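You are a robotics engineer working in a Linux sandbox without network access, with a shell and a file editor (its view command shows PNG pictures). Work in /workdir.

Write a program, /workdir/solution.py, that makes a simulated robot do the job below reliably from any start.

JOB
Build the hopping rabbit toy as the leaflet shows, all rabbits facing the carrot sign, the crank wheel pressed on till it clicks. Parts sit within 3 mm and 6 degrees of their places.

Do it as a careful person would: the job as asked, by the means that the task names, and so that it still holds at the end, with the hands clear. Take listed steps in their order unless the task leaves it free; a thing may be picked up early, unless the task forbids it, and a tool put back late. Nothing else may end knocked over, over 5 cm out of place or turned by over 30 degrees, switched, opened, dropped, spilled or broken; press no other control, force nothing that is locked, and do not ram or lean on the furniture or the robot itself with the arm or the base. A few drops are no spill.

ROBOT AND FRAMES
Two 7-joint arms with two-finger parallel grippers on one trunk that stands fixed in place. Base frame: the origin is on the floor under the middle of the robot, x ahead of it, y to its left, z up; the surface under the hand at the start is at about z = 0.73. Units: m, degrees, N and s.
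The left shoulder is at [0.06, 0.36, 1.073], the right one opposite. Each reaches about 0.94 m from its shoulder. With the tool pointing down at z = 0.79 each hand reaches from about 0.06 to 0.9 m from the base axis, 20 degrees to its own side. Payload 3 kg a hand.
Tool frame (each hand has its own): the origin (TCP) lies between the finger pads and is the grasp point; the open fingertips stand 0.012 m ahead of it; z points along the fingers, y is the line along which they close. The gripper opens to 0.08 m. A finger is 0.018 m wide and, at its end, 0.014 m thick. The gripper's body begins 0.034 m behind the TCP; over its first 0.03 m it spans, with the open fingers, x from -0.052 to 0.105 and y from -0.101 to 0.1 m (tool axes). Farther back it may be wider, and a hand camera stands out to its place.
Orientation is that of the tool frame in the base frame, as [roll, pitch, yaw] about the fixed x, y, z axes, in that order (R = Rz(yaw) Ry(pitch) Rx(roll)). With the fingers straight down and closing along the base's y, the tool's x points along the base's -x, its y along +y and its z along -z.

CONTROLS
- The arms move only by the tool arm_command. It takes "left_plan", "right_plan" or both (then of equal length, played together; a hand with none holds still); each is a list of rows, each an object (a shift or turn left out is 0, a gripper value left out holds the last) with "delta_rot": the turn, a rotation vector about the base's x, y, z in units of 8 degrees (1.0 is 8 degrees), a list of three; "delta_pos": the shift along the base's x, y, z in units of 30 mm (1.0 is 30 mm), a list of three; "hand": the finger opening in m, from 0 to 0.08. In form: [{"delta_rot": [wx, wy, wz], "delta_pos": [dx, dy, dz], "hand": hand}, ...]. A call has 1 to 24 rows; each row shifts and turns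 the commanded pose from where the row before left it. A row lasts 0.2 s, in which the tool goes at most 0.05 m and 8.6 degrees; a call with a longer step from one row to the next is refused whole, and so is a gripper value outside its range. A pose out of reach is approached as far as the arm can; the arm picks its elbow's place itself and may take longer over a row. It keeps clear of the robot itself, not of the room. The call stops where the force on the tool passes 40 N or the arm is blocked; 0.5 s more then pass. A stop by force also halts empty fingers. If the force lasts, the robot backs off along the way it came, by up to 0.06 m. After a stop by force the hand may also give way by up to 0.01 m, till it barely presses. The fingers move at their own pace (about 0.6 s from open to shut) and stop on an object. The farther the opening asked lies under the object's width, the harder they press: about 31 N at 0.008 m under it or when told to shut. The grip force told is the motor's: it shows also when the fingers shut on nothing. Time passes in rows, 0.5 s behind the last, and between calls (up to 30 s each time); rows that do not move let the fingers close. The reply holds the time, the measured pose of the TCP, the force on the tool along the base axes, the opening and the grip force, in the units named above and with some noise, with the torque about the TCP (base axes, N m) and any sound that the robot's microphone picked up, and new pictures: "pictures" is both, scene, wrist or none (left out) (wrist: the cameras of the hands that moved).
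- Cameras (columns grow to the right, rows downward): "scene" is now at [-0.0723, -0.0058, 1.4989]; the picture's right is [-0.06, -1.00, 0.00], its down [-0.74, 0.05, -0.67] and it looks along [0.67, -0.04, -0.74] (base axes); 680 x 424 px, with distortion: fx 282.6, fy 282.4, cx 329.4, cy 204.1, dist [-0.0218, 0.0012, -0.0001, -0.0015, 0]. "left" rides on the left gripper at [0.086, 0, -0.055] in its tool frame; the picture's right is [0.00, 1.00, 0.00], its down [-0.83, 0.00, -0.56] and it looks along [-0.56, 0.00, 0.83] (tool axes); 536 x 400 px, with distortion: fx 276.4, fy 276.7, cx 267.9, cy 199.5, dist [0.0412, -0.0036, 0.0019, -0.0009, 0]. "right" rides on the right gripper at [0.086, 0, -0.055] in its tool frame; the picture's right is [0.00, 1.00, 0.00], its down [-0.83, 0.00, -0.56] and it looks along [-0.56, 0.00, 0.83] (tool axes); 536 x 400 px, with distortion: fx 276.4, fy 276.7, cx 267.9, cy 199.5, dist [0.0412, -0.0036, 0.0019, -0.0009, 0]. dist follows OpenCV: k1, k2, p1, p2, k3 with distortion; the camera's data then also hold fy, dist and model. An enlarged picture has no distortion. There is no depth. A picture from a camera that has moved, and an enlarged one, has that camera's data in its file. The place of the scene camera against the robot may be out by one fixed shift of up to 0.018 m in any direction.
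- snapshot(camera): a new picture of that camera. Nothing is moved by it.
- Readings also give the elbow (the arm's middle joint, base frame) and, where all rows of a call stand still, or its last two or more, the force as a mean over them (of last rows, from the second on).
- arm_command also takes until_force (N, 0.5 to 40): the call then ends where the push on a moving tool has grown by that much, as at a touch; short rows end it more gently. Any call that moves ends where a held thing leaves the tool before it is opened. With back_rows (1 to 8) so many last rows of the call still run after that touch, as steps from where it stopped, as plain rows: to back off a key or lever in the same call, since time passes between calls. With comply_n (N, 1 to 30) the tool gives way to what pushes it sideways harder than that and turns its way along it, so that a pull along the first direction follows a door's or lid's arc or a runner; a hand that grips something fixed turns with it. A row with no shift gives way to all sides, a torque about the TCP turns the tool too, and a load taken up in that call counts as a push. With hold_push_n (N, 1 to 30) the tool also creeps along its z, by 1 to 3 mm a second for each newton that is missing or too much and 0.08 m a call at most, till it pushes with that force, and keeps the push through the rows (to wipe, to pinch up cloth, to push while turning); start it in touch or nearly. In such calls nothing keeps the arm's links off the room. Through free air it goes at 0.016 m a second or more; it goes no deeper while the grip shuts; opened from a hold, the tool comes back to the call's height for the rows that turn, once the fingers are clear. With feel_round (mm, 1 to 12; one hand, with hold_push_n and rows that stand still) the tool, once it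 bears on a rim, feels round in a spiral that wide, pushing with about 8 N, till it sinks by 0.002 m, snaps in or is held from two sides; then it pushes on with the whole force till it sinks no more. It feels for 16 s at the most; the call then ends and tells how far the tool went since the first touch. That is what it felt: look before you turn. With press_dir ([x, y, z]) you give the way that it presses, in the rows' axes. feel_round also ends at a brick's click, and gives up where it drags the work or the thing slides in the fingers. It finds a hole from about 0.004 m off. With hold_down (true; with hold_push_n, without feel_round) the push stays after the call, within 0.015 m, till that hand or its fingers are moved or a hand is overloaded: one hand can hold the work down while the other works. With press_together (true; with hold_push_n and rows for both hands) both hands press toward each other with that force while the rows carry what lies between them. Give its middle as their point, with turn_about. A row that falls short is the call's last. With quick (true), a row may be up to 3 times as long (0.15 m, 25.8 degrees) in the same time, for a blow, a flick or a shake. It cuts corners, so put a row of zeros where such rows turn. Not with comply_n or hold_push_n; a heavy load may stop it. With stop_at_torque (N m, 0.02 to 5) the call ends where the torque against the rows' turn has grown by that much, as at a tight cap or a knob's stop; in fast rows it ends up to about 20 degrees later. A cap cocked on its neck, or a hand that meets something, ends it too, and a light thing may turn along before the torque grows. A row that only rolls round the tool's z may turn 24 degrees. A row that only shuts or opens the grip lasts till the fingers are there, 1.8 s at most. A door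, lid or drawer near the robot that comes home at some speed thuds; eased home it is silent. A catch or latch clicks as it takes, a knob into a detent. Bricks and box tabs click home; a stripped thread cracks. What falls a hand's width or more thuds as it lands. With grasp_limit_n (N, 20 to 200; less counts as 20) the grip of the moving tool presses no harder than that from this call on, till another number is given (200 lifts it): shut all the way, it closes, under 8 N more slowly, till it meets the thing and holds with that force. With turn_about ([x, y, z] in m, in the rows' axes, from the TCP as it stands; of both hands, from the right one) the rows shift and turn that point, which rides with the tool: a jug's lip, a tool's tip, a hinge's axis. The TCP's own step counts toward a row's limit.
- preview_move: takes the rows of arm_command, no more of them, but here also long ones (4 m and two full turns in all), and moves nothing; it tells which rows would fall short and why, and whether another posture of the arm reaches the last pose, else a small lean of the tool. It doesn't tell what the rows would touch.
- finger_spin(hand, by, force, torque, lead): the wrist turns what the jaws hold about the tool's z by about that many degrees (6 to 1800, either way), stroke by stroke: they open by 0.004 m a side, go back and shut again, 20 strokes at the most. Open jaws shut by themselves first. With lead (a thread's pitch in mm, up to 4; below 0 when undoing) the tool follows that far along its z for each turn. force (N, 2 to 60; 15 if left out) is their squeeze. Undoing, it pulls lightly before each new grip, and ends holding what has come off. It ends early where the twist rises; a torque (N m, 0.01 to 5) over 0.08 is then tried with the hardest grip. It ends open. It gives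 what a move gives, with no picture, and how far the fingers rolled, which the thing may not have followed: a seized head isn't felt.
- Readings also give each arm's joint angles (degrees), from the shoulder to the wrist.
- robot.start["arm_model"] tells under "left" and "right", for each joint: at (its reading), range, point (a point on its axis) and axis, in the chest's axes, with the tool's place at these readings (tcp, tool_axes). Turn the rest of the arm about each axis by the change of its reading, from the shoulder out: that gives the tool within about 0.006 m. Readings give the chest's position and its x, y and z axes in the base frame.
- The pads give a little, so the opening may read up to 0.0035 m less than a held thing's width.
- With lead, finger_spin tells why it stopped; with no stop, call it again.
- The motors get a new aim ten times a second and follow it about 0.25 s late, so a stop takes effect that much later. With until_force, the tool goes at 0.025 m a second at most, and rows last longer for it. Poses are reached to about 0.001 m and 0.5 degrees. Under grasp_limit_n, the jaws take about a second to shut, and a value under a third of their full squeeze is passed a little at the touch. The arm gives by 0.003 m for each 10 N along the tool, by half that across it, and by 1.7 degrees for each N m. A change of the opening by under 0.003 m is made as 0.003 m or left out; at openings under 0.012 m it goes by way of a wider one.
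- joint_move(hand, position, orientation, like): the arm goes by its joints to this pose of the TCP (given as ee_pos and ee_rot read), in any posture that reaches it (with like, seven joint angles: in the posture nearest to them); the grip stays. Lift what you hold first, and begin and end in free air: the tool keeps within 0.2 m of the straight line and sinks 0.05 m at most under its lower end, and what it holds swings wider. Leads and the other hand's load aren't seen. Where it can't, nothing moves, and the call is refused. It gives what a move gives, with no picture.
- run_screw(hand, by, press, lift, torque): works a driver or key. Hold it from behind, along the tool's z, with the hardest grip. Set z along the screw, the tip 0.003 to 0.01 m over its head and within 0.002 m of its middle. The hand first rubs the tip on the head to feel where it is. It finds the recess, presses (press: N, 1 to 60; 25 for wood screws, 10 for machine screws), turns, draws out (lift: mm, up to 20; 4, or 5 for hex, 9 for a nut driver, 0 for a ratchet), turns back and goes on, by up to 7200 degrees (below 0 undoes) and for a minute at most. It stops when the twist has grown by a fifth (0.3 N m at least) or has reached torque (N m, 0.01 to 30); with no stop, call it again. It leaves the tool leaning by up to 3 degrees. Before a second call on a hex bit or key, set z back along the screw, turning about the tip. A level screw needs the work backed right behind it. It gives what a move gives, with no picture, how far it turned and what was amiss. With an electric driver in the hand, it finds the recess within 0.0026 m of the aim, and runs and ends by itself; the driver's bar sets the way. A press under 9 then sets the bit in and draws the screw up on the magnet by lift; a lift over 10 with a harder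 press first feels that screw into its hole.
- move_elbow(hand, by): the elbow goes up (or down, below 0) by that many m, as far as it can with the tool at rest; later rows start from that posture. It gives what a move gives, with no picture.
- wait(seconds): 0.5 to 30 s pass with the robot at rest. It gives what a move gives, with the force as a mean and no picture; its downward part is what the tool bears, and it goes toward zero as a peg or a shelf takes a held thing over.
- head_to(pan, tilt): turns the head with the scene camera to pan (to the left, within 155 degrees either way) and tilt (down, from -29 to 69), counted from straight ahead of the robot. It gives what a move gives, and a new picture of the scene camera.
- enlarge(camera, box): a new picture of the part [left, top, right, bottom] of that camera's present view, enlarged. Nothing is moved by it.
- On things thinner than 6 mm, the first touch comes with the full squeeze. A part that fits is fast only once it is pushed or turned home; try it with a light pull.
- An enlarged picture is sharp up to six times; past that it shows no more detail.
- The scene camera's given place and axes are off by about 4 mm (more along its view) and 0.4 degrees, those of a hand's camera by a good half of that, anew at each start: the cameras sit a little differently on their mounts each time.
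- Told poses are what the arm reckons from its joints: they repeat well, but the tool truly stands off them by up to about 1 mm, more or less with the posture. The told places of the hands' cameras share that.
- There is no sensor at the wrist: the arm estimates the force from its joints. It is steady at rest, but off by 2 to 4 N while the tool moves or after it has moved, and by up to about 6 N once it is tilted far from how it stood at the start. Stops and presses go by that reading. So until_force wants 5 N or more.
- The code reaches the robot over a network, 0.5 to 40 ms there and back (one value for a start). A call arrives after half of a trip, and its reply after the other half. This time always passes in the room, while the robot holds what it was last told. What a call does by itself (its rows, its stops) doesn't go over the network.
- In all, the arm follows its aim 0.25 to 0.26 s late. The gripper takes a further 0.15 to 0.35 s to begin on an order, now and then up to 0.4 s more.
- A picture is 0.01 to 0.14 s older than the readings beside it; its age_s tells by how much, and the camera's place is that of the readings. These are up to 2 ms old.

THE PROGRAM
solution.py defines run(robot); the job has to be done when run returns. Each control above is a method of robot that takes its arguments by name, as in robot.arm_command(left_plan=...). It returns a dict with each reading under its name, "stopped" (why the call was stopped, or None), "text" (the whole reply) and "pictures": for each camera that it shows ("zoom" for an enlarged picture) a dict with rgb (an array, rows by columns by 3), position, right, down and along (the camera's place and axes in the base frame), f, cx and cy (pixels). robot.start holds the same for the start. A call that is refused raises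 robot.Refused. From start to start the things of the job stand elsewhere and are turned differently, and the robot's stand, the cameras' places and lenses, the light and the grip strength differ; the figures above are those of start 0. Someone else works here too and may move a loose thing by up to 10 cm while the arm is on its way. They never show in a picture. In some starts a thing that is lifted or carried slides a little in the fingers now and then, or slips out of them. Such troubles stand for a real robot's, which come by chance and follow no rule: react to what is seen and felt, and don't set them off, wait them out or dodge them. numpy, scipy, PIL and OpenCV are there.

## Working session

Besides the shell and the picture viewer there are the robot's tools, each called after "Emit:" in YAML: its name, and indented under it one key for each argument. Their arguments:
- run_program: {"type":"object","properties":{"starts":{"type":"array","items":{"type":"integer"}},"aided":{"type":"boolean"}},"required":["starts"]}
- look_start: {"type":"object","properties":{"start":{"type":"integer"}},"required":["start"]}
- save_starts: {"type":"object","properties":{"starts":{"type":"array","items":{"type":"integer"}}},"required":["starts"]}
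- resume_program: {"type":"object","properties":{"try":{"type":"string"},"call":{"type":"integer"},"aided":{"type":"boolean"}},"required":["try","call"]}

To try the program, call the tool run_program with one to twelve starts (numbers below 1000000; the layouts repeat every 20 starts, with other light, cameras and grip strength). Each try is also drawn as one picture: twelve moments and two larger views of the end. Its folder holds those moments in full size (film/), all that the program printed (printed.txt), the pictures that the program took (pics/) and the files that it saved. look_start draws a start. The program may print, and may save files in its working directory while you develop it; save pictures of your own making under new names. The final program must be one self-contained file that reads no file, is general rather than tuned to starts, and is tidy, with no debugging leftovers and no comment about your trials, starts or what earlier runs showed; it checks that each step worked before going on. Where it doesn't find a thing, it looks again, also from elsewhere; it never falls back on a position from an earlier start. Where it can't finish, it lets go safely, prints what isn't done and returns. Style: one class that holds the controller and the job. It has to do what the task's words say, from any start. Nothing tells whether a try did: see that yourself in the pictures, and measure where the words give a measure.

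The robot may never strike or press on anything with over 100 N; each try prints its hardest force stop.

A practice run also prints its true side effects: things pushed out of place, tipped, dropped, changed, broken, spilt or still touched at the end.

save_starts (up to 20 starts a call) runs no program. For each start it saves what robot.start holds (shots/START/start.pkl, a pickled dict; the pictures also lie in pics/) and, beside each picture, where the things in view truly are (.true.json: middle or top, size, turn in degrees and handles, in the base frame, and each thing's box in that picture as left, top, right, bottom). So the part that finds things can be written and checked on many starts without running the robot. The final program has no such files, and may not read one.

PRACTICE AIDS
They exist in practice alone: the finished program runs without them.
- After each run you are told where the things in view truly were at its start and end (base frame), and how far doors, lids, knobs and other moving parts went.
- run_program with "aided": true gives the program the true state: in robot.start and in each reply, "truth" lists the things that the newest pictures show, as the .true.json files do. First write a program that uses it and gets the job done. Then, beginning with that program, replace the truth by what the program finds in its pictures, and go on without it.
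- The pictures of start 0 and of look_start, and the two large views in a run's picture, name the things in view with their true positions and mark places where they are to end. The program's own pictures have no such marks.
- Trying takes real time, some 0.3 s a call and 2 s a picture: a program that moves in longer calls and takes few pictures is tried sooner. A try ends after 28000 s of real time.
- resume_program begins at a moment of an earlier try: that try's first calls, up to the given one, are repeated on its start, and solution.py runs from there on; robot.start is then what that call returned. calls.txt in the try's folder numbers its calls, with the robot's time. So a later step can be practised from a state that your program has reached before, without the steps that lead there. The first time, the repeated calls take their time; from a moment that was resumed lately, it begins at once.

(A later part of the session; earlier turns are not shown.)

```bash
cd /workdir && cat src/10_geom.py src/20_kit.py
```

```text
"""Builds the hopping rabbit toy.

Every part is known by its shape. Its pose is found by fitting the shape's edges to
the cameras' pictures, in its holder, in the fingers and on the toy.

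Lengths are in mm and angles in degrees. A pose is a 4 x 4 matrix. The axes of the mat,
the toy and each upright part are: x away from the reader, y to the left, z up.
"""
from collections import namedtuple
from itertools import islice, product

import cv2
import numpy as np
from scipy.ndimage import gaussian_filter1d
from scipy.spatial.transform import Rotation


# ---------------------------------------------------------------- poses

def shift(x=0.0, y=0.0, z=0.0):
    pose = np.eye(4)
    pose[:3, 3] = x, y, z
    return pose


def turn(x=0.0, y=0.0, z=0.0):
    """The turn by this rotation vector."""
    pose = np.eye(4)
    pose[:3, :3] = Rotation.from_rotvec([x, y, z], degrees=True).as_matrix()
    return pose


def step(six):
    return shift(*six[:3]) @ turn(*six[3:])


def inverse(pose):
    back = np.eye(4)
    back[:3, :3] = pose[:3, :3].T
    back[:3, 3] = -pose[:3, :3].T @ pose[:3, 3]
    return back


def rotation_vector(matrix):
    return Rotation.from_matrix(matrix[:3, :3]).as_rotvec(degrees=True)


def offset(pose, origin):
    """Shift and turn of a pose in the axes of another, as six numbers."""
    relative = inverse(origin) @ pose
    return np.r_[relative[:3, 3], rotation_vector(relative)]


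def carry(pose, points):
    return points @ pose[:3, :3].T + pose[:3, 3]


def unit(vectors):
    return vectors / np.maximum(np.linalg.norm(vectors, axis=-1, keepdims=True), 1e-9)


def heading(pose):
    return np.degrees(np.arctan2(pose[1, 0] - pose[0, 1], pose[0, 0] + pose[1, 1]))


def tilt(pose):
    return np.degrees(np.arccos(np.clip(pose[2, 2], -1, 1)))


def levelled(pose):
    return shift(*pose[:3, 3]) @ turn(z=heading(pose))


def squared(pose):
    """The pose, made exactly upright if it nearly is."""
    return levelled(pose) if tilt(pose) < 4 else pose


def raised(pose, height):
    return shift(z=height) @ pose


def aimed(yaw, lean=0.0):
    """A tool that points down, leaning away from its camera, which at yaw 0 is on the robot's side."""
    return turn(z=yaw) @ turn(y=-lean) @ np.diag([-1.0, 1.0, -1.0, 1.0])


def backed(tool, way):
    """The tool moved up in the plane of its pads."""
    return shift(*way * unit([0, 0, 1] - tool[2, 1] * tool[:3, 1])) @ tool


def rows_between(start, goal, pace, angle):
    """Even rows of an arm's plan, none longer than the pace or the angle."""
    way, spin = goal[:3, 3] - start[:3, 3], rotation_vector(goal @ inverse(start))
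    count = int(max(1, np.ceil(np.linalg.norm(way) / pace), np.ceil(np.linalg.norm(spin) / angle)))
    return [{"delta_pos": list(way / count / 30), "delta_rot": list(spin / count / 8)}] * count


# ---------------------------------------------------------------- shapes

Prism = namedtuple("Prism", "rings low high frame taper centre radius")
Shape = namedtuple("Shape", "prisms ends normals sharp corners")

ALONG_Z = np.eye(4)
ALONG_Y = np.array([[-1.0, 0, 0, 0], [0, 0, 1, 0], [0, 1, 0, 0], [0, 0, 0, 1]])
ALONG_X = np.array([[0.0, 0, 1, 0], [1, 0, 0, 0], [0, 1, 0, 0], [0, 0, 0, 1]])


def rectangle(width, height, u=0.0, v=0.0):
    return np.array([[-1, -1], [1, -1], [1, 1], [-1, 1]]) * [width / 2, height / 2] + [u, v]


def circle(radius, u=0.0, v=0.0, sides=32):
    angles = np.arange(sides) * 2 * np.pi / sides
    return radius * np.c_[np.cos(angles), np.sin(angles)] + [u, v]


def rounded(width, height, radius):
    arcs = np.radians(np.arange(4)[:, None] * 90 + 180 + np.linspace(0, 90, 5))
    middles = rectangle(width - 2 * radius, height - 2 * radius)[:, None]
    return (middles + radius * np.stack([np.cos(arcs), np.sin(arcs)], -1)).reshape(-1, 2)


def mirrored(right_half):
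    half = np.array(right_half, float)
    return np.vstack([half, half[half[:, 0] > 0][::-1] * [-1, 1]])


def prism(outline, low, high, frame=ALONG_Z, holes=(), taper=(1.0, 1.0)):
    """An anticlockwise outline drawn out from low to high along the frame's z."""
    outline = np.array(outline, float)
    middle = (outline.min(0) + outline.max(0)) / 2
    radius = np.hypot(np.linalg.norm(outline - middle, axis=1).max(), (high - low) / 2)
    centre = carry(frame, np.r_[middle, (low + high) / 2])
    return Prism([outline] + [hole[::-1] for hole in holes], low, high, frame, taper, centre, radius)


def block(x, y, z):
    return prism(rectangle(x[1] - x[0], y[1] - y[0], np.mean(x), np.mean(y)), *z)


def prism_edges(body):
    """Each edge as its ends, the normals of its two faces, and whether it is a crease."""
    edges = []
    up = np.array([0.0, 0.0, 1.0])
    for index, ring in enumerate(body.rings):
        middle = ring.mean(0)
        low, high = (np.c_[middle + (ring - middle) * (1 if index else scale), np.full(len(ring), z)]
                     for scale, z in zip(body.taper, (body.low, body.high)))
        sides = unit(np.cross(np.roll(low, -1, 0) - low, high - low))
        for i, side in enumerate(sides):
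            j = (i + 1) % len(ring)
            edges.append((low[i], low[j], -up, -up if index else side, True))
            edges.append((high[i], high[j], up, up if index else side, True))
            if index == 0:
                edges.append((low[i], high[i], sides[i - 1], side, sides[i - 1] @ side < 0.87))
    spin = body.frame[:3, :3]
    return [(carry(body.frame, np.array([a, b])), np.array([spin @ m, spin @ n]), crease)
            for a, b, m, n, crease in edges]


def shape(*prisms, lines=None):
    """Prisms as one rigid thing; with lines, these stand for its edges."""
    if lines is None:
        edges = [edge for body in prisms for edge in prism_edges(body)]
    else:
        edges = [(np.array(line, float), np.zeros((2, 3)), True) for line in lines]
    ends, normals, sharp = (np.array(column) for column in zip(*edges))
    return Shape(prisms, ends, normals, sharp, np.unique(ends.reshape(-1, 3).round(2), axis=0))


def joined(*placed):
    """The (shape, pose) pairs as one shape."""
    prisms = [body._replace(frame=pose @ body.frame, centre=carry(pose, body.centre))
              for thing, pose in placed for body in thing.prisms]
    return Shape(prisms, np.vstack([carry(pose, thing.ends) for thing, pose in placed]),
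                 np.vstack([thing.normals @ pose[:3, :3].T for thing, pose in placed]),
                 np.concatenate([thing.sharp for thing, _ in placed]),
                 np.vstack([carry(pose, thing.corners) for thing, pose in placed]))


def hidden_by(body, points, eye):
    """Which of the points the prism hides from the eye (all in the prism's frame)."""
    ray = eye - points
    rise = np.where(np.abs(ray[:, 2]) < 1e-9, 1e-9, ray[:, 2])
    caps = np.sort((np.array([[body.low], [body.high]]) - points[:, 2]) / rise, axis=0)
    enter, leave = np.maximum(caps[0], 0.3 / np.linalg.norm(ray, axis=1)), np.minimum(caps[1], 1.0)
    start = (points + ray * enter[:, None])[:, None, :2]
    run = (ray * (leave - enter)[:, None])[:, None, :2] + [1e-5, 1.7e-5]
    middle = body.rings[0].mean(0)
    rings = [middle + (body.rings[0] - middle) * min(body.taper)] + body.rings[1:]
    corner = np.vstack(rings)
    side = np.vstack([np.roll(ring, -1, 0) for ring in rings]) - corner
    gap = corner - start
    cross = run[..., 0] * side[:, 1] - run[..., 1] * side[:, 0]
    cross = np.where(np.abs(cross) < 1e-12, 1e-12, cross)
    on_ray = (gap[..., 0] * side[:, 1] - gap[..., 1] * side[:, 0]) / cross
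    on_side = (gap[..., 0] * run[..., 1] - gap[..., 1] * run[..., 0]) / cross
    crossing = (on_ray > 0) & (on_side >= 0) & (on_side < 1)
    return (leave > enter) & ((crossing & (on_ray < 1)).any(1) | (crossing.sum(1) % 2 == 1))


def in_sight(points, eye, scene):
    """Which points the eye, or each its own eye, sees past the scene's (shape, pose) pairs."""
    seen = np.ones(len(points), bool)
    eye = np.broadcast_to(eye, points.shape)
    ray, reach = unit(points - eye), np.linalg.norm(points - eye, axis=1)
    for thing, pose in scene:
        for body in thing.prisms:
            centre = carry(pose, body.centre) - eye
            aside = centre - ray * np.clip((ray * centre).sum(1), 0, reach)[:, None]
            near = seen & ((aside * aside).sum(1) < body.radius ** 2)
            if near.any():
                back = inverse(pose @ body.frame)
                seen[near] = ~hidden_by(body, carry(back, points[near]), carry(back, eye[near]))
    return seen


def collide(one, other):
    """Whether an edge of either scene runs into a solid of the other."""
    for edges, solids in ((one, other), (other, one)):
        ends = np.vstack([carry(pose, thing.ends) for thing, pose in edges])
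        if not in_sight(ends[:, 0], ends[:, 1], solids).all():
            return True
    return False


def resting(thing, pose, height):
    """The pose, moved up or down till the thing's lowest corner is at this height."""
    return raised(pose, height - carry(pose, thing.corners)[:, 2].min())


# ---------------------------------------------------------------- the kit

WALL_Y = 100.0
CAM_Y = (66.0, 12.0, -42.0)
CARROT_Y = -82.0
CAM_RADIUS = 20.0
CAM_CENTRES = ((0.0, -7.0), (6.06, 3.5), (-6.06, 3.5))

PLINTH = shape(prism(rounded(100, 250, 6), 0, 18, holes=[rectangle(44.5, 5.5, 0, y) for y in (WALL_Y, -WALL_Y)]))
WALL = shape(prism(mirrored([
    (19.5, 0), (22, 3.5), (22, 11), (40, 11), (40, 51), (29, 93), (23, 93), (23, 104.5), (20.5, 108),
    (13.5, 108), (11, 104.5), (11, 93), (7.8, 93), (4.35, 89), (4.35, 45)]), -2.5, 2.5, ALONG_Y))
SHAFT = shape(
    prism(circle(4), -126.4, -124, ALONG_Y, taper=(0.62, 1)),
    prism(circle(4), -124, 111, ALONG_Y),
    prism(circle(4), 111, 112, ALONG_Y, taper=(1, 0.74)),
    prism(circle(8), 88, 94.1, ALONG_Y),
    prism(circle(8), 94.1, 96.4, ALONG_Y, taper=(1, 0.74)),
    prism(circle(8), -94.1, -88, ALONG_Y),
    prism(circle(8), -96.4, -94.1, ALONG_Y, taper=(0.74, 1)),
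    *[prism(circle(CAM_RADIUS, -x, z), y - 7.2, y + 7.2, ALONG_Y) for y, (x, z) in zip(CAM_Y, CAM_CENTRES)])
CRANK = shape(
    prism(circle(22, sides=48), -0.8, 0, ALONG_Y, holes=[circle(4.8)], taper=(1, 0.962)),
    prism(circle(22, sides=48), -16.3, -0.8, ALONG_Y),
    prism(circle(22, sides=48), -17.1, -16.3, ALONG_Y, taper=(0.962, 1)),
    prism(circle(5, 0, -14), -39, -17.1, ALONG_Y))
DECK = shape(prism(rounded(58, 228, 4.3), 0, 10, holes=(
    [rectangle(12.6, 5.6, x, y) for x in (17, -17) for y in (WALL_Y, -WALL_Y)]
    + [rectangle(16.4, 16.4, 0, y) for y in CAM_Y] + [rectangle(5.4, 10.4, 0, CARROT_Y)])))
GUIDE = shape(
    prism(rectangle(16, 16), 0, 2.5, taper=(13 / 16, 1)),
    prism(rectangle(16, 16), 2.5, 14),
    prism(rectangle(22, 22), 14, 26, holes=[rectangle(11.4, 11.4)]))
RABBIT = shape(
    prism(rectangle(8, 8), 0, 1.6, taper=(0.63, 1)),
    prism(rectangle(8, 8), 1.6, 70),
    prism([(-15.5, 62), (9.5, 62), (12.1, 63.4), (15.6, 66.4), (19, 65.5), (22.3, 66.8), (23.8, 70.1),
           (22.6, 73.6), (19, 74.9), (18.2, 80.5), (13.8, 85.7), (8.1, 88.8), (-1.6, 89.2), (-2.5, 94.3),
           (0.8, 100.6), (2.9, 107.6), (2.8, 112.1), (0.1, 113.7), (-3.2, 110.5), (-6.3, 105.1), (-8, 111.4),
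           (-10.4, 114.3), (-13.1, 111.3), (-13.8, 104.6), (-12.9, 96.2), (-17.7, 94.6), (-21.5, 90.9),
           (-22.7, 86.9), (-21, 82.7), (-16.9, 80.2), (-12.4, 79.8), (-13.1, 74.1), (-11.4, 68.4),
           (-15.6, 67.8), (-17.9, 66.5), (-18, 63.6)], -2.5, 2.5, ALONG_X))
CARROT = shape(prism(mirrored([
    (3.5, 0), (4.8, 2.5), (4.8, 13), (6.5, 13), (10.5, 43), (8, 51), (4, 51), (11, 69), (4, 64), (0, 74)]), -2.5, 2.5, ALONG_X))
MAT = shape(block((-160, 160), (-350, 350), (-20, 0)))
HOLDERS = shape(
    *[block((48, 92), (y + side - 3, y + side + 3), (0, 14)) for y in (190, 245) for side in (5.9, -5.9)],
    *[prism(rectangle(22.8, 22.8, -70, y), 0, 26, holes=[rectangle(8.8, 8.8, -70, y)]) for y in (170, 242, 314)],
    *[prism(rectangle(31, 31, -70, y), 0, 8, holes=[rectangle(17, 17, -70, y)]) for y in (-185, -240, -295)],
    *[block((-56, -34), (y - 4, y + 4), (0, 26)) for y in (104, -104)],
    *[block((x - 3.1, x + 3.1), (y - 4, y + 4), (26, 34)) for x in (-52.8, -37.2) for y in (104, -104)],
    *[block((x - 3, x + 3), (-302, -278), (0, 14)) for x in (64.1, 75.9)],
    *[block((-151, -93), (y - 5, y + 5), (0, 10)) for y in (62, -62)],
    *[block((x - 3, x + 3), (-207.5, -189.5), (0, 6)) for x in (51, 89)])

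BOARD = joined((MAT, np.eye(4)), (HOLDERS, np.eye(4)))
TABLE_Z = -20.0
TABLE_AND_LEAFLET = shape(block((-300, 500), (-900, 900), (-60, TABLE_Z)), block((195, 400), (-400, 400), (TABLE_Z, 260)))

# A grip is the usual way to take an upright part; a pinch is a pair of faces to take it by from any side.
Grip = namedtuple("Grip", "side point yaw leans")
Pinch = namedtuple("Pinch", "point yaw width")
# within: how well it must be lined up along x and y; sunk: how deep it stands in its holder;
# twins: turns about z that leave it the same; rests: turns after which it lies on a flat top.
Kind = namedtuple("Kind", "shape form width within sunk twins rests grips pinches")
WALLS = Kind(WALL, "flat", 5, (0.6, 0.15), 14, (0, 180), [(90, 0, 0)],
             [Grip("left", (-17, 0, 79), 0, (0, 15)), Grip("right", (-17, 0, 79), 0, (0, 35))],
             [Pinch((0, 0, 100), 90, 46), Pinch((-17, 0, 79), 0, 5), Pinch((-30, 0, 45), 0, 5)])
SHAFTS = Kind(SHAFT, "round", 8, (0.6, 0.6), 8, (0,), [(0, roll, 0) for roll in range(0, 360, 45)],
              [Grip("left", (0, 39, 0), -90, (0, 0)), Grip("right", (0, -65, 0), 90, (0, 0))],
              [Pinch((0, y, 0), 90, 8) for y in (39, -15, -65)])
CRANKS = Kind(CRANK, "round", 43, None, 0, (0,), [(0, 0, 0), (-90, 0, 0), (125, 0, 0)],
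              [Grip("right", (0, -11, -4), -90, (-15, -15))], [Pinch((0, -8.5, 0), 90, 43)])
DECKS = Kind(DECK, "solid", 58, (0.6, 0.15), 0, (0,), [(0, 0, 0), (0, 90, 0)],
             [Grip("left", (0, 22, 5), -90, (0, 0)), Grip("right", (0, -22, 5), 90, (0, 0))],
             [Pinch((0, y, 5), 90, 58) for y in (22, -22)])
GUIDES = Kind(GUIDE, "solid", 22, (0.4, 0.4), 8, (0, 90, 180, 270), [(0, 0, 0), (90, 0, 0), (180, 0, 0)],
              [Grip(side, (0, 0, 24), 0, (0, 30)) for side in ("right", "left")], [Pinch((0, 0, 21), 0, 22)])
RABBITS = Kind(RABBIT, "flat", 5, (0.4, 0.4), 26, (0,), [(0, 90, 0), (0, -90, 0)],
               [Grip("left", (0, -2, 83), -90, (15, 45))],
               [Pinch((0, -5.4, 106), 0, 16.7), Pinch((0, -2, 83), 90, 5), Pinch((0, 0, 45), 0, 8)])
CARROTS = Kind(CARROT, "flat", 5, (0.15, 0.6), 14, (0, 180), [(0, 90, 0)],
               [Grip("right", (0, 0, 44), 90, (30, 40))], [Pinch((0, 0, 43), 0, 21), Pinch((0, 0, 44), 90, 5)])

# home: on the mat; seat: on the plinth; depth: how far it goes into its parent.
Part = namedtuple("Part", "kind home seat parent depth")
PARTS = {
    "right wall": Part(WALLS, (70, 190, 0), (0, -WALL_Y, 7), "plinth", 11),
    "left wall": Part(WALLS, (70, 245, 0), (0, WALL_Y, 7), "plinth", 11),
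    "cam shaft": Part(SHAFTS, (-45, 0, 30), (0, 0, 56), "plinth", 52),
    "crank wheel": Part(CRANKS, (70, -189.5, 22), (0, -112, 56), "cam shaft", 14),
    "deck": Part(DECKS, (-122, 0, 10), (0, 0, 100), "plinth", 15),
    "left guide": Part(GUIDES, (-70, -185, 0), (0, CAM_Y[0], 96), "deck", 14),
    "middle guide": Part(GUIDES, (-70, -240, 0), (0, CAM_Y[1], 96), "deck", 14),
    "right guide": Part(GUIDES, (-70, -295, 0), (0, CAM_Y[2], 96), "deck", 14),
    "yellow rabbit": Part(RABBITS, (-70, 314, 0), (0, CAM_Y[2], 69), "right guide", 53),
    "pink rabbit": Part(RABBITS, (-70, 242, 0), (0, CAM_Y[1], 69), "middle guide", 53),
    "white rabbit": Part(RABBITS, (-70, 170, 0), (0, CAM_Y[0], 69), "left guide", 53),
    "carrot sign": Part(CARROTS, (70, -290, 0), (0, CARROT_Y, 97), "deck", 13),
}
SHAPES = {"mat": BOARD, "plinth": PLINTH, **{name: part.kind.shape for name, part in PARTS.items()}}
HOMES = {"mat": (0, 0, 0), "plinth": (60, 0, 0), **{name: part.home for name, part in PARTS.items()}}
KIT = joined((MAT, np.eye(4)), *[(SHAPES[name], shift(*HOMES[name])) for name in ("plinth", *PARTS)])


# ---------------------------------------------------------------- the hand

GROOVE = 3.7
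HAND = shape(block((-24, 24), (-102, 102), (-100, -33)), block((-53, -24), (-19, 19), (-80, -37)),
             block((24, 92), (-19, 19), (-88, -63)),
             prism([(-73, -64), (-92, -51), (-112, -75), (-92, -89)], -19, 19, ALONG_Y),
             prism(circle(50, sides=8), -280, -100))
WRIST = shape(block((-55, 55), (-55, 55), (-55, 55)))
HAND_UNDERSIDE = np.array(
    [(x, y, -34) for x in (-22, 22) for y in range(-100, 101, 25)]
    + [(x, y, z) for x, z in ((-52, -38), (74, -64), (92, -52), (111, -75)) for y in (-18, 18)], float)


def fingers(gap):
    side_view = np.array([(0, 10.7), (0, -5.8), (7.5, -5.8), (8, -36), (36, -36), (16, -5), (15.5, 10.7)])
    finger = shape(prism(side_view + [gap / 2, 0], -10, 10, ALONG_X))
    return joined((finger, np.eye(4)), (finger, turn(z=180)))


def pad_edges(gap):
    """The edges of the black pads that the hand's camera sees best."""
    one = np.array([[(9, 9.75, -5.24), (9, 9.75, 9.96)], [(9, 1, 9.96), (9, 9.5, 9.96)],
                    [(-8.8, 1, -5.24), (-8.8, 6, -5.24)]]) + [0, gap / 2, 0]
    return shape(lines=np.vstack([one, one * [1, -1, 1]]))


def cube(centre, half):
    return centre + half * (np.indices((2, 2, 2)).reshape(3, -1).T * 2 - 1)
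```

```bash
cd /workdir && cat src/30_vision.py
```

```text
# ---------------------------------------------------------------- pictures

View = namedtuple("View", "image camera focal centre dist scene")
Fit = namedtuple("Fit", "pose match")
# How far a thing may be off: the spread of its shifts and turns, the spans from which its edges are
# drawn in, and the shift and the turn within a plane over which it is sought if it is not there.
Leeway = namedtuple("Leeway", "spread spans reach angle plane", defaults=(0, 0, ALONG_Z))
FOUND, SURE = 0.6, 0.85


def told_camera(picture):
    camera = shift(*np.multiply(picture["position"], 1000))
    axes = np.stack([picture["right"], picture["down"], picture["along"]], 1)
    camera[:3, :3] = Rotation.from_matrix(axes).as_matrix()
    return camera


def as_view(picture, camera, scene=()):
    focal = np.array([picture["f"], picture.get("fy", picture["f"])])
    centre = np.array([picture["cx"], picture["cy"]]) - 0.5
    return View(picture["rgb"].astype(np.float32), camera, focal, centre, picture.get("dist", np.zeros(5)), scene)


def project(view, points):
    """Pixel coordinates and depths of points given in the base frame."""
    local = (points - view.camera[:3, 3]) @ view.camera[:3, :3]
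    depth = np.maximum(local[..., 2], 1e-3)
    x, y = np.clip(local[..., 0] / depth, -2, 2), np.clip(local[..., 1] / depth, -2, 2)
    k1, k2, p1, p2, k3 = view.dist
    r = x * x + y * y
    bulge = 1 + r * (k1 + r * (k2 + r * k3))
    bent = np.stack([x * bulge + 2 * p1 * x * y + p2 * (r + 2 * x * x),
                     y * bulge + p1 * (r + 2 * y * y) + 2 * p2 * x * y], -1)
    return bent * view.focal + view.centre, local[..., 2]


def in_frame(view, pixels, margin):
    height, width = view.image.shape[:2]
    return ((pixels > margin) & (pixels < np.array([width, height]) - 1 - margin)).all(-1)


def box_around(view, points, margin=16, least=0.2):
    """The part of the picture to enlarge for these points, or None if that gains nothing."""
    size = np.array(view.image.shape[1::-1])
    pixels = project(view, points)[0]
    low, high = np.maximum(pixels.min(0) - margin, 0), np.minimum(pixels.max(0) + margin, size)
    share = max(((high - low) / size).max(), least)
    if share > 0.85 or (high <= low).any():
        return None
    corner = np.clip((low + high - share * size) / 2, 0, size - share * size)
    return [int(value) for value in np.r_[corner, corner + share * size]]


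def sample(image, pixels):
    flat = pixels.reshape(len(pixels), -1, 2).astype(np.float32)
    values = cv2.remap(image, flat, None, cv2.INTER_LINEAR, borderMode=cv2.BORDER_REPLICATE)
    return values.reshape(*pixels.shape[:-1], -1)


def colour_at(view, points):
    return sample(view.image, project(view, points)[0])


def edge_points(thing, pose, view, others=(), spacing=7.0):
    """Points on the thing's visible edges (in its frame), and the edges' normals in the picture."""
    eye = view.camera[:3, 3]
    sight = unit(carry(inverse(pose), eye) - thing.ends.mean(1))
    facing = np.einsum("efk,ek->ef", thing.normals, sight)
    front = facing >= 0
    drawn = (front[:, 0] != front[:, 1]) | (thing.sharp & (facing.min(1) >= 0))
    ends = thing.ends[drawn]
    pixels, depth = project(view, carry(pose, ends))
    length = np.linalg.norm(pixels[:, 1] - pixels[:, 0], axis=1) * (depth.max(1) > 10)
    total = np.r_[0, np.cumsum(np.minimum(length, 4000))]
    marks = np.arange(spacing / 2, total[-1], spacing)
    edge = np.searchsorted(total, marks) - 1
    part = (marks - total[edge]) / np.diff(total)[edge]
    run = ends[edge, 1] - ends[edge, 0]
    points = ends[edge, 0] + run * part[:, None]
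    pixels, depth = project(view, carry(pose, points))
    keep = in_frame(view, pixels, 4) & (depth > 20)
    keep[keep] = in_sight(carry(pose, points[keep]), eye, [(thing, pose), *others, *view.scene])
    tangent = unit(project(view, carry(pose, points[keep] + 0.05 * unit(run[keep])))[0] - pixels[keep])
    return points[keep], tangent[:, ::-1] * [1, -1]


def edges_near(view, pixels, normals, span):
    """Along each normal the four best steps in colour: their distances and strengths."""
    across = np.arange(-span - 3, span + 3.1, 0.5)
    along = np.linspace(-3, 3, 5)
    tangents = normals[:, ::-1] * [-1, 1]
    grid = (pixels[:, None, None] + across[:, None, None] * normals[:, None, None]
            + along[:, None] * tangents[:, None, None])
    slope = gaussian_filter1d(sample(view.image, grid).mean(2), 1.6, axis=1, order=1)
    strength = 2 * np.linalg.norm(slope, axis=2)
    before, here, after = strength[:, :-2], strength[:, 1:-1], strength[:, 2:]
    peaks = np.where((here > before) & (here >= after) & (here > 2.5), here, 0)
    place = across[1:-1] + 0.25 * (before - after) / np.minimum(before - 2 * here + after, -1e-6)
    best = np.argsort(-peaks / (1 + (across[1:-1] / span) ** 2), axis=1)[:, :4]
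    return np.take_along_axis(place, best, 1), np.take_along_axis(peaks, best, 1)


def pixel_slopes(view, pose, points, normals):
    """How far the points move along their normals for a small shift and turn of the pose."""
    to_camera = inverse(view.camera) @ pose
    local = carry(to_camera, points)
    flat = normals * view.focal / local[:, 2:]
    push = np.c_[flat, -(flat * local[:, :2]).sum(1) / local[:, 2]] @ to_camera[:3, :3]
    return np.c_[push, np.radians(np.cross(points, push))]


def best_change(slopes, place, trust, reach, stiffness, away):
    """The small change of pose that puts most points on an edge, out of many starting guesses."""
    likely = np.linalg.inv((slopes.T / reach ** 2) @ slopes * 12 / len(reach) + stiffness)
    changes = np.random.default_rng(0).standard_normal((32, 6)) @ np.linalg.cholesky(likely).T
    changes[0] = 0
    products = (slopes[:, :, None] * slopes[:, None]).reshape(-1, 36)
    for share in np.geomspace(0.3, 0.08, 8):
        scale = np.maximum(reach * share, 0.7)
        closeness = 1 / (1 + ((place - (changes @ slopes.T)[..., None]) / scale[:, None]) ** 2)
        pull = trust * closeness ** 2
        weight = pull.max(2) / (4 * scale ** 2)
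        target = place[np.arange(len(place)), pull.argmax(2)]
        score = (trust * closeness).max(2).sum(1) / 4 - ((changes + away) @ stiffness * (changes + away)).sum(1)
        changes = np.linalg.solve((weight @ products).reshape(-1, 6, 6) + stiffness,
                                  ((weight * target) @ slopes - stiffness @ away)[..., None])[..., 0]
    return changes[score.argmax()]


def fit(thing, guess, views, spread, others=(), spans=(2.5, 0.8), prior=None):
    """Draws the thing's edges onto those in the views, from up to the spans away.

    The spread tells how far the pose may be from the prior, in the prior's shifts and turns.
    """
    prior = guess if prior is None else prior
    pose, match = guess, 0.0
    stiffness = np.diag(np.asarray(spread, float) ** -2.0)
    for span in spans:
        rows = []
        for view in views:
            points, normals = edge_points(thing, pose, view, others)
            if len(points):
                pixels, depth = project(view, carry(pose, points))
                reach = float(np.clip(span * view.focal[0] / np.median(depth), 2, 30))
                place, strength = edges_near(view, pixels, normals, reach)
                rows.append((pixel_slopes(view, pose, points, normals), place, strength, np.full(len(points), reach)))
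        if not rows:
            return Fit(guess, 0.0)
        slopes, place, strength, reach = (np.concatenate(column) for column in zip(*rows))
        change = best_change(slopes, place, strength / (strength + 6), reach, stiffness, offset(pose, prior))
        pose = pose @ step(change)
        miss = np.abs(place - (slopes @ change)[:, None])
        match = ((miss < 1.2) & (strength > 0)).any(1).sum() / (len(miss) + 5)
    return Fit(pose, match)


def edge_field(image):
    """Per pixel, the edge's normal as a doubled angle, of length 1 where the edge is plain."""
    light = cv2.GaussianBlur(np.sqrt(image + 10), (0, 0), 0.8)
    across, down = (cv2.Sobel(light, cv2.CV_32F, *order, scale=1 / 8) for order in ((1, 0), (0, 1)))
    parts = np.dstack([(across ** 2 - down ** 2).sum(2), (2 * across * down).sum(2), (across ** 2 + down ** 2).sum(2)])
    parts = cv2.GaussianBlur(parts, (0, 0), 0.8)
    return cv2.GaussianBlur(parts[..., :2] / (parts[..., 2:] + 0.15), (0, 0), 0.8)


def coarse(view, focal):
    """The view scaled down to about this focal length."""
    size = np.array(view.image.shape[1::-1])
    small = (size * min(focal / view.focal[0], 1)).round().astype(int)
    return view._replace(image=cv2.resize(view.image, tuple(small), interpolation=cv2.INTER_AREA),
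                         focal=view.focal * small / size, centre=(view.centre + 0.5) * small / size - 0.5)


def search(thing, guesses, view, reach, others=(), count=3, grain=1.0, plane=np.eye(4)):
    """The poses whose edges best meet the picture's, from the guesses shifted along the plane's x and y.

    The grain is the size of the smallest detail to go by.
    """
    distance = np.linalg.norm(carry(guesses[0], thing.corners.mean(0)) - view.camera[:3, 3])
    view = coarse(view, distance / grain)
    field = cv2.copyMakeBorder(edge_field(view.image), 1, 1, 1, 1, cv2.BORDER_CONSTANT, value=0)
    pitch = 2.0 * distance / view.focal[0]
    line = np.arange(-(reach // pitch), reach // pitch + 1) * pitch
    shifts = np.stack(np.meshgrid(line, line), -1).reshape(-1, 2) @ plane[:3, :2].T
    found = []
    for guess in guesses:
        points, normals = edge_points(thing, guess, view, others, spacing=2.0)
        if len(points) < 12:
            continue
        some = np.unique(np.linspace(0, len(points) - 1, 100).astype(int))
        points, (across, down) = carry(guess, points[some]), normals[some].T
        seen = sample(field, project(view, points + shifts[:, None])[0] + 1)
        score = (seen[..., 0] @ (across ** 2 - down ** 2) + seen[..., 1] @ (2 * across * down)) / (len(points) + 10)
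        grid = score.reshape(len(line), -1).astype(np.float32)
        peaks = np.flatnonzero(grid == cv2.dilate(grid, np.ones((5, 5))))
        found += [(score[i], shift(*shifts[i]) @ guess) for i in peaks[np.argsort(-score[peaks])[:count]]]
    best = []
    for _, pose in sorted(found, key=lambda entry: -entry[0]):
        if len(best) < count and all(apart(thing, pose, other) > 2 * pitch for other in best):
            best.append(pose)
    return best


def apart(thing, one, other):
    """How far the thing's corners are at most between two poses."""
    return np.linalg.norm(carry(one - other, thing.corners), axis=1).max()


def best_fit(thing, guesses, views, spread, others, spans):
    fits = [fit(thing, guess, views, spread, others, spans) for guess in guesses]
    return max(fits, key=lambda found: found.match, default=Fit(None, 0.0))


def find(thing, guess, views, others, leeway):
    """Fits the thing; where it is not plainly at the guess, seeks it in the first view."""
    spread, spans, reach, angle, plane = leeway
    found = fit(thing, guess, views, spread, others, spans)
    if reach and found.match < SURE:
        grain = max(reach / 50, 1.0)
        steps = int(np.radians(angle) * np.abs(thing.corners @ plane[:3, :2]).max() / (3 * grain)) + 1
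        guesses = [guess @ turn(*spin * plane[:3, 2]) for spin in np.linspace(-angle, angle, 2 * steps + 1)]
        guesses = search(thing, guesses, views[0], reach, others, grain=grain, plane=guess @ plane)
        sought = best_fit(thing, guesses, views, spread, others, spans)
        if sought.match > found.match + 0.05:
            return sought
    return found


def find_mat(view, height):
    """The rough pose of the green mat, with the brown plinth on its far half, and how well it agrees."""
    cell, origin = 10.0, np.array([-100.0, -1000.0])
    rows, columns = np.mgrid[:160, :200]
    pixels = project(view, np.dstack([origin[0] + rows * cell, origin[1] + columns * cell, 0 * rows + height]))[0]
    red, green, _ = np.moveaxis(sample(view.image, pixels), 2, 0)
    tint = np.where(in_frame(view, pixels, 0), (green - red) / (green + red + 10), np.nan)
    tint = np.nan_to_num(np.clip((tint - np.nanmedian(tint)) / 0.08 - 1, -1, 1), nan=-0.5).astype(np.float32)
    best = -np.inf, None
    ahead, aside = np.mgrid[-45:46, -45:46] * cell
    for yaw in range(-180, 180, 3):
        x, y = np.moveaxis(np.dstack([ahead, aside]) @ turn(z=yaw)[:2, :2], 2, 0)
        mat, rim = (abs(x) < 160) & (abs(y) < 350), (abs(x) < 200) & (abs(y) < 390)
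        plinth = (abs(x - 70) < 50) & (abs(y) < 125)
        pattern = (2.0 * mat - rim - 2.0 * plinth).astype(np.float32)
        agreement = cv2.matchTemplate(tint, pattern, cv2.TM_CCORR) / rim.sum()
        place = np.unravel_index(agreement.argmax(), agreement.shape)
        if agreement[place] > best[0]:
            best = agreement[place], shift(*(origin + (np.array(place) + 45) * cell), height) @ turn(z=yaw)
    return best[::-1]
```

```bash
cd /workdir && sed -n 1,400p src/40_job.py
```

```text
# ---------------------------------------------------------------- controller and job

# The tool's pose is meant on the part, a place's pose on its parent.
Hold = namedtuple("Hold", "name side tool width")
Place = namedtuple("Place", "parent pose depth")


class Setback(Exception):
    """A step did not work."""


class ToyBuilder:
    OTHER = {"left": "right", "right": "left"}
    OUTWARD = {"left": 1, "right": -1}
    FAST, SLOW, CREEP = 45.0, 10.0, 2.0
    TOUCH = 12.0
    CLEARANCE = 40.0
    MAT_HEIGHT = 750.0
    ATTEMPTS = 12
    SEARCH = (0, 0, 0.3, -0.3, 0.6, -0.6, 0, 0.9, -0.9, 0.3, -0.3, 1.2, -1.2)

    NEARBY = Leeway((4, 4, 2, 0.3, 0.3, 1.5), (3, 1.2, 0.6), 15, 4)
    MOVED = Leeway((4, 4, 2, 0.3, 0.3, 1.5), (6, 3, 1.2), 120, 30)
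    IN_FINGERS = Leeway((2, 0.3, 2, 0.7, 2, 0.7), (2.5, 1, 0.4), 40, 40, ALONG_Y)
    CAMERA_ERROR = Leeway((3, 3, 3, 0.3, 0.2, 0.3), (5, 2.5, 1))

    def __init__(self, robot):
        self.robot = robot
        self.now = robot.start
        self.mount = {side: inverse(self.tool(side)) @ told_camera(robot.start["pictures"][side]) for side in self.OTHER}
        self.shoulder = {side: 1000 * np.add(robot.start["chest position"], robot.start["arm_model"][side]["point"][0])
                         for side in self.OTHER}
        self.goal = {side: self.tool(side) for side in self.OTHER}
        self.exits = {}
        self.head = None
        self.watch = None
        self.hold = None
        self.clicked = False
        self.shapes, self.homes = dict(SHAPES), dict(HOMES)
        self.at = {}
        self.built = ["plinth"]

    # ------------------------------------------------------------ readings and moves

    def tool(self, side):
        pose = shift(*np.multiply(self.now[side + "_ee_pos"], 1000))
        pose[:3, :3] = Rotation.from_euler("xyz", self.now[side + "_ee_rot"], degrees=True).as_matrix()
        return pose

    def gap(self, side):
        return 1000 * self.now[side + "_finger_gap"]

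    def holds(self, side):
        return self.hold is not None and self.hold.side == side

    def origin(self, side):
        """The pose that the next rows count from: the last goal, unless the tool is far from it."""
        lag = offset(self.tool(side), self.goal[side])
        return self.goal[side] @ step(lag * (1.0 if np.abs(lag).max() > 1.0 else 0.3))

    def rows(self, side, path, pace, start=None):
        here = self.origin(side) if start is None else start
        self.goal[side] = path[-1]
        return [row for leg in zip([here, *path], path) for row in rows_between(*leg, pace, 8)]

    def play(self, plans, **options):
        """Runs the rows of one hand or both; tells why they were stopped, if they were."""
        length = max(len(rows) for rows in plans.values())
        for first in range(0, length, 24):
            batch = {side + "_plan": (rows + [{}] * length)[first:min(first + 24, length)] for side, rows in plans.items()}
            self.now = self.robot.arm_command(**batch, **options)
            stopped = self.now["stopped"]
            self.clicked |= any(word in str(self.now.get("heard")) for word in ("snap", "click"))
            if stopped:
                self.now = self.robot.wait(seconds=0.5)
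                self.goal = {side: self.tool(side) for side in self.OTHER}
            self.follow_hold()
            if stopped:
                return stopped
        return None

    def follow_hold(self):
        if self.hold:
            name, side, tool, width = self.hold
            self.at[name] = self.tool(side) @ inverse(tool)
            if self.gap(side) < 0.4 * width:
                self.hold = None
                self.goal = {side: self.tool(side) for side in self.OTHER}
                raise Setback(f"the {name} slipped out of the fingers")

    def move(self, side, *path, pace=FAST, opening=None, rest=2, start=None, **options):
        rows = self.rows(side, path, pace, start) + [{}] * rest
        if opening is not None:
            rows[0] = {**rows[0], "hand": opening / 1000}
        stopped = self.play({side: rows}, **options)
        if stopped:
            raise Setback(f"the {side} arm was stopped: {stopped}")

    def nudge(self, side, way):
        """Shifts the commanded pose by just this much, wherever the tool has got to."""
        self.move(side, shift(*way) @ self.goal[side], pace=self.CREEP, rest=1, start=self.goal[side])

    def feel_down(self, side, way, pace=SLOW / 2):
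        """Lowers the commanded pose by this much or till the hand touches; tells whether it did."""
        rows = self.rows(side, [raised(self.goal[side], -way)], pace, self.goal[side])
        return self.play({side: rows + [{}]}, until_force=self.TOUCH) is not None

    def set_opening(self, side, opening):
        for _ in range(3):
            if not self.play({side: [{"hand": opening / 1000}, {}]}):
                return
        raise Setback(f"the {side} fingers are held up")

    def leave(self, side, rest=0):
        """Takes the hand slowly out of the tight place that it is in, if any."""
        if side in self.exits:
            self.move(side, shift(*self.exits.pop(side)) @ self.tool(side), pace=self.SLOW * 0.7, rest=rest)

    def rise_needed(self, side, start, goal):
        """How far the straight way between two poses must be lifted to clear everything."""
        points, carried = [HAND_UNDERSIDE, cube((0, 0, 5), np.array([9, self.gap(side) / 2 + 15, 6]))], None
        if self.holds(side):
            carried = self.hold.name
            part = carry(inverse(self.hold.tool), self.shapes[carried].corners)
            points += [part + (12 - self.CLEARANCE) * pose[2, :3] for pose in (start, goal)]
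        spin = rotation_vector(goal @ inverse(start))
        swept = np.vstack([carry(shift(*(start + share * (goal - start))[:3, 3]) @ turn(*share * spin)
                                 @ shift(*-start[:3, 3]) @ start, np.vstack(points)) for share in np.linspace(0, 1, 40)])
        rise = self.MAT_HEIGHT + 25 - swept[:, 2].min()
        for name in set(self.at) - {carried}:
            corners = self.corners(name)
            over = ((swept > corners.min(0) - 20) & (swept < corners.max(0) + 20))[:, :2].all(1)
            if over.any():
                rise = max(rise, corners[:, 2].max() + 12 - swept[over, 2].min())
        return max(rise, 0.0)

    def way(self, side, here, goal):
        """Up, across and down."""
        height = max(here[2, 3], goal[2, 3])
        start, end = raised(here, height - here[2, 3]), raised(goal, height - goal[2, 3])
        stops = [start, end]
        if abs(heading(start @ aimed(0)) - heading(end @ aimed(0))) > 135:
            stops.insert(1, shift(*(start + end)[:3, 3] / 2) @ aimed(0))
        rise = max(self.rise_needed(side, *leg) for leg in zip(stops, stops[1:]))
        stops = [raised(pose, rise) for pose in stops]
        return [stops[0], *stops, stops[-1], goal]

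    def travel(self, side, goal, **options):
        self.leave(side)
        self.move(side, *self.way(side, self.tool(side), goal), **options)
        if np.abs(offset(self.tool(side), goal)).max() > 6:
            raise Setback(f"the {side} arm falls short")

    def spare_spot(self, side):
        """A free spot of the table beside the mat."""
        return self.at["mat"] @ shift(-40, self.OUTWARD[side] * 490, TABLE_Z)

    def park(self, side):
        """Takes the hand out of the way; with a part in it, it stays over the table."""
        self.watch = None
        goal = (self.spare_spot(side) @ shift(z=200) if self.holds(side)
                else shift(420, self.OUTWARD[side] * 480, 1050)) @ aimed(0)
        if np.linalg.norm(offset(self.tool(side), goal)) > 10:
            self.travel(side, goal, rest=0)

    def make_room(self, side):
        self.leave(side)
        self.park(self.OTHER[side])

    # ------------------------------------------------------------ where things are

    def corners(self, *names):
        return np.vstack([carry(self.at[name], self.shapes[name].corners) for name in names])

    def around(self, *names):
        """Everything but these things."""
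        return [(self.shapes[name], pose) for name, pose in self.at.items() if name not in names]

    def obstacles(self, *names):
        return [(TABLE_AND_LEAFLET, self.at["mat"]), *self.around(*names)]

    def wrist(self, side, tool):
        """Where the arm's wrist is with the tool at this pose."""
        flange = tool[:3, 3] - 207 * tool[:3, 2]
        arm = self.shoulder[side] - flange
        return flange + 88 * unit(arm - tool[:3, 2] * (arm @ tool[:3, 2]))

    def hand(self, side, tool=None, gap=None):
        tool, gap = self.tool(side) if tool is None else tool, gap or self.gap(side)
        return [(HAND, tool), (fingers(gap), tool), (WRIST, shift(*self.wrist(side, tool)))]

    def seat(self, name):
        part = PARTS[name]
        pose = shift(*np.subtract(part.seat, PARTS[part.parent].seat if part.parent in PARTS else 0))
        lift = 0.0
        if part.kind is RABBITS:
            x, y, z = carry(inverse(self.at["plinth"]), self.corners("cam shaft")).T
            lift = z[(abs(x) < 3) & (abs(y - part.seat[1]) < 10)].max() - part.seat[2]
        return Place(part.parent, raised(pose, lift), part.depth - lift)

    def pose_of(self, place):
        return self.at[place.parent] @ place.pose

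    def landmarks(self, place):
        """The things that a place is measured by."""
        if place.parent == "mat":
            return ["mat"]
        return [name for name in self.built if name.endswith(("deck", "guide"))] or self.built

    def sits_at(self, name, place, along=2.5):
        kind = PARTS[name].kind
        limits = 2.5, along, 9 if kind is RABBITS else 2.5, 5, 180 if kind.form == "round" else 5, 5
        return any((np.abs(offset(self.at[name] @ turn(z=twin), self.pose_of(place))) < limits).all() for twin in kind.twins)

    def unroll_shaft(self):
        """Takes the shaft's roll into its shape, since it may lie in the walls any way round."""
        pose = self.at["cam shaft"]
        roll = turn(y=np.degrees(np.arctan2(-pose[2, 0], pose[2, 2])))
        self.shapes["cam shaft"] = joined((self.shapes["cam shaft"], roll))
        self.at["cam shaft"] = pose @ inverse(roll)

    # ------------------------------------------------------------ looking

    def look(self, side, *close_ups):
        """The hand camera's picture, and an enlarged one around each set of points."""
        tool = self.tool(side)
        camera, scene = tool @ self.mount[side], [(fingers(self.gap(side)), tool), *self.hand(self.OTHER[side])]
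        views = [as_view(self.robot.snapshot(camera=side)["pictures"][side], camera, scene)]
        for points in close_ups:
            box = box_around(views[0], points)
            if box:
                views.append(as_view(self.robot.enlarge(camera=side, box=box)["pictures"]["zoom"], camera, scene))
        return views

    def look_from_head(self, points):
        """An enlarged picture of the head's camera around these points."""
        box = box_around(self.head, points, 8, 1 / 6)
        reply = self.robot.enlarge(camera="scene", box=box) if box else self.robot.snapshot(camera="scene")
        return as_view(reply["pictures"]["zoom" if box else "scene"], self.head.camera, self.hand("left") + self.hand("right"))

    def facing(self, side, target, yaw, lean, distance=330):
        """The tool's pose from which the hand's camera looks at the target."""
        camera = aimed(yaw, lean) @ self.mount[side]
        return shift(*(target - camera[:3, 3] - distance * camera[:3, 2])) @ aimed(yaw, lean)

    def misplacement(self, names, views, leeway, frame=None, least=FOUND):
        """The move that takes these things, as one, to where the views show them; the leeway is the frame's."""
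        frame = self.at[names[0]] if frame is None else frame
        thing = joined(*[(self.shapes[name], inverse(frame) @ self.at[name]) for name in names])
        found = find(thing, frame, views, self.around(*names), leeway)
        if found.match < least:
            raise Setback(f"the {names[0]} is not where it should be")
        return found.pose @ inverse(frame)

    def measure(self, names, views, leeway, along=(), **options):
        """Measures these things as one; some others may go along with them."""
        change = self.misplacement(names, views, leeway, **options)
        for name in {*names, *along}:
            self.at[name] = change @ self.at[name]

    def measure_place(self, place, views):
        along = () if place.parent == "mat" else self.built
        self.measure(self.landmarks(place), views, self.NEARBY, along, least=0.45)

    def set_right(self, view, names, leeway=CAMERA_ERROR, **options):
        """The view with its camera moved so that it sees these things where they are known to be."""
        return view._replace(camera=inverse(self.misplacement(names, [view], leeway, **options)) @ view.camera)

    def post_watch(self, place):
        """Brings the free hand to where it sees the held part's face, which the holding hand sees edge on."""
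        holder = self.hold.side
        side, across = self.OTHER[holder], heading(self.tool(holder) @ aimed(0)) + 90
        target = raised(self.pose_of(place), place.depth + 55)[:3, 3]
        posts = [self.facing(side, target, across + back + aside, 25) for back in (0, 180) for aside in (-30, 30)]
        crowd = self.obstacles() + [body for height in (0, -50) for body in self.hand(holder, raised(self.tool(holder), height))]
        for post in sorted(posts, key=lambda pose: np.linalg.norm(pose[:3, 3] - self.shoulder[side])):
            if self.strain(side, post, 0) < np.inf and not collide(self.hand(side, post @ shift(-20, 0, 20), 80), crowd):
                self.travel(side, post, opening=80)
                self.watch = side, place
                return

    def watch_views(self, name):
        """The watching hand's close-up of the part and its place, if that hand is at its post."""
        if self.watch is None:
            return []
        side, place = self.watch
        mouth = raised(self.pose_of(place), place.depth)[:3, 3]
        view = self.look(side, np.vstack([self.corners(name), cube(mouth, np.array([45, 45, 10]))]))[-1]
        return [self.set_right(view, self.landmarks(place), frame=shift(*mouth))]

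    def measure_held(self, views):
        name, side, before, _ = self.hold
        self.measure([name], self.watch_views(name) + views, self.IN_FINGERS, frame=self.tool(side))
        self.hold = self.hold._replace(tool=inverse(self.at[name]) @ self.tool(side))
        if np.abs(offset(self.hold.tool, before)).max() > 8:
            raise Setback(f"the {name} has slid in the fingers")

    def aim(self, place):
        """Measures the place and the held part in the same pictures."""
        views = self.look(self.hold.side, cube(raised(self.pose_of(place), place.depth + 10)[:3, 3], 30))
        self.measure_place(place, views)
        self.measure_held(views)

    def check(self, name, place, views, along=2.5):
        """Measures a part that should sit at this place."""
        kind = PARTS[name].kind
        roll = 10 if kind.form == "round" else 1.5
        self.measure([name], views, Leeway((1.5, 2, 2, 1.5, roll, 1.5), (4, 2, 0.8), 14, 4 * roll, kind.shape.prisms[-1].frame))
        if not self.sits_at(name, place, along):
            raise Setback(f"the {name} does not sit right")
        if kind is SHAFTS:
            self.unroll_shaft()
        elif kind is not CRANKS:
            self.at[name] = self.pose_of(place)

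    # ------------------------------------------------------------ finding the kit

    def calibrate(self, side):
        """Finds where the camera sits on the hand from its view of the open fingers."""
        tool, pads = self.tool(side), pad_edges(self.gap(side))
        halves = [carry(tool, pads.corners[pads.corners[:, 1] * sign > 0]) for sign in (1, -1)]
        views = [view._replace(scene=()) for view in self.look(side, *halves)]
        guesses = search(pads, [raised(tool, height) for height in (-4, -2, 0, 2, 4)], views[0], 8, grain=0.3)
        black = np.array([(9, sign * (self.gap(side) / 2 + 7.5), z) for sign in (1, -1) for z in (-2, 2, 6)])
        fits = [fit(pads, guess, views, (3, 3, 3, 0.25, 0.25, 0.25), spans=(1.5, 0.6, 0.25), prior=tool)
                for guess in guesses]
        found = max(fits, key=lambda each: each.match - colour_at(views[0], carry(each.pose, black)).mean() / 200)
        if found.match > FOUND:
            self.mount[side] = inverse(found.pose) @ views[0].camera

    def survey(self, picture):
        """Finds the mat with the kit on it, first in the head's picture, then from both hands."""
        self.head = as_view(picture, told_camera(picture), self.hand("left") + self.hand("right"))
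        rough, agreement = find_mat(self.head, self.MAT_HEIGHT)
        if agreement < 0.25:
            raise Setback("the mat is not in sight")
        seen = mat = levelled(fit(KIT, rough, [self.head], (20, 20, 1, 0.3, 0.3, 3), spans=(25, 12, 6)).pose)
        self.play({side: [{"hand": 0.08}] + self.rows(side, [mat @ shift(-60, sign * 200, 230) @ aimed(0)], self.FAST) + [{}] * 3
                   for side, sign in self.OUTWARD.items()})
        for side in self.OTHER:
            self.calibrate(side)
            views = self.look(side)
            guesses = search(KIT, [mat @ turn(z=yaw) for yaw in (-2, 0, 2)], views[0], 60, count=2, grain=0.8)
            found = best_fit(KIT, guesses, views, (5, 5, 5, 0.3, 0.3, 2), [(HOLDERS, mat)], (8, 4, 2, 1))
            if found.match < 0.5:
                raise Setback("the kit is not on the mat")
            mat = levelled(found.pose)
        self.at = {name: mat @ shift(*home) for name, home in self.homes.items()}
        self.head = self.head._replace(camera=mat @ inverse(seen) @ self.head.camera)
        self.head = self.set_right(self.head, list(self.at), Leeway((25, 25, 25, 0.4, 0.4, 1), (16, 10, 6, 6)), least=0)
        self.tell_rabbits()

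    def tell_rabbits(self):
        """Names the rabbits in the holders by their colours and sees which way each one faces."""
        tints = {"yellow rabbit": (0, 1, -1), "pink rabbit": (1, -1, 0), "white rabbit": (0, 0, 0)}
        view = self.look("left", self.corners(*tints))[-1]
        seen = []
        for name in tints:
            poses = [self.at[name], self.at[name] @ turn(z=180)]
            matches = [fit(RABBIT, pose, [view], (2, 2, 1, 1, 1, 2), self.around(name), (3, 1.2)).match for pose in poses]
            colour = np.median(colour_at(view, carry(self.at[name], cube((-2.5, 0, 78), np.array([0, 6, 5])))), 0)
            seen.append((colour / colour.sum(), poses[int(matches[1] > matches[0] + 0.15)], self.homes[name]))
        for name, tint in tints.items():
            _, self.at[name], self.homes[name] = seen.pop(int(np.argmax([entry[0] @ tint for entry in seen])))

    def find_kit(self):
        pan, tilt_down = self.robot.start["head pan, tilt"]
        picture = self.robot.start["pictures"]["scene"]
        for aside in (0, 25, -25, 50, -50, 0):
            try:
                return self.survey(picture)
            except Setback as trouble:
                print(f"{trouble}; looking again")
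            for side in self.OTHER:
                self.park(side)
            picture = self.robot.head_to(pan=pan + aside, tilt=tilt_down)["pictures"]["scene"]
        raise Setback("the kit was not found")

    def look_over(self, side, target, yaw=0, lean=0, distance=330):
        self.make_room(side)
        self.travel(side, self.facing(side, target, yaw, lean, distance), opening=80)

    def resurvey(self, name):
        """Measures the mat and the toy anew with a free hand, since both lie loose."""
        side = self.OTHER[self.hold.side] if self.hold else "left" if self.at[name][1, 3] > self.at["mat"][1, 3] else "right"
        self.look_over(side, self.at["plinth"][:3, 3], -20 * self.OUTWARD[side], 0, 380)
        views = self.look(side, self.corners(*self.built))
        self.measure(["mat", *[other for other in PARTS if other not in (name, *self.built)]], views[:1], self.MOVED, least=0.45)
        self.measure(self.built, views, self.MOVED)

    def locate(self, name):
        raise Setback(f"the {name} was not found")

    # ------------------------------------------------------------ choosing how to take a part

    def strain(self, side, tool, rise):
        """How awkward a pose of the tool and the rise from it are for the arm."""
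        lean, yaw = tilt(tool @ aimed(0)), abs(heading(tool @ aimed(0)))
        if lean > 61 or yaw > 135:
```

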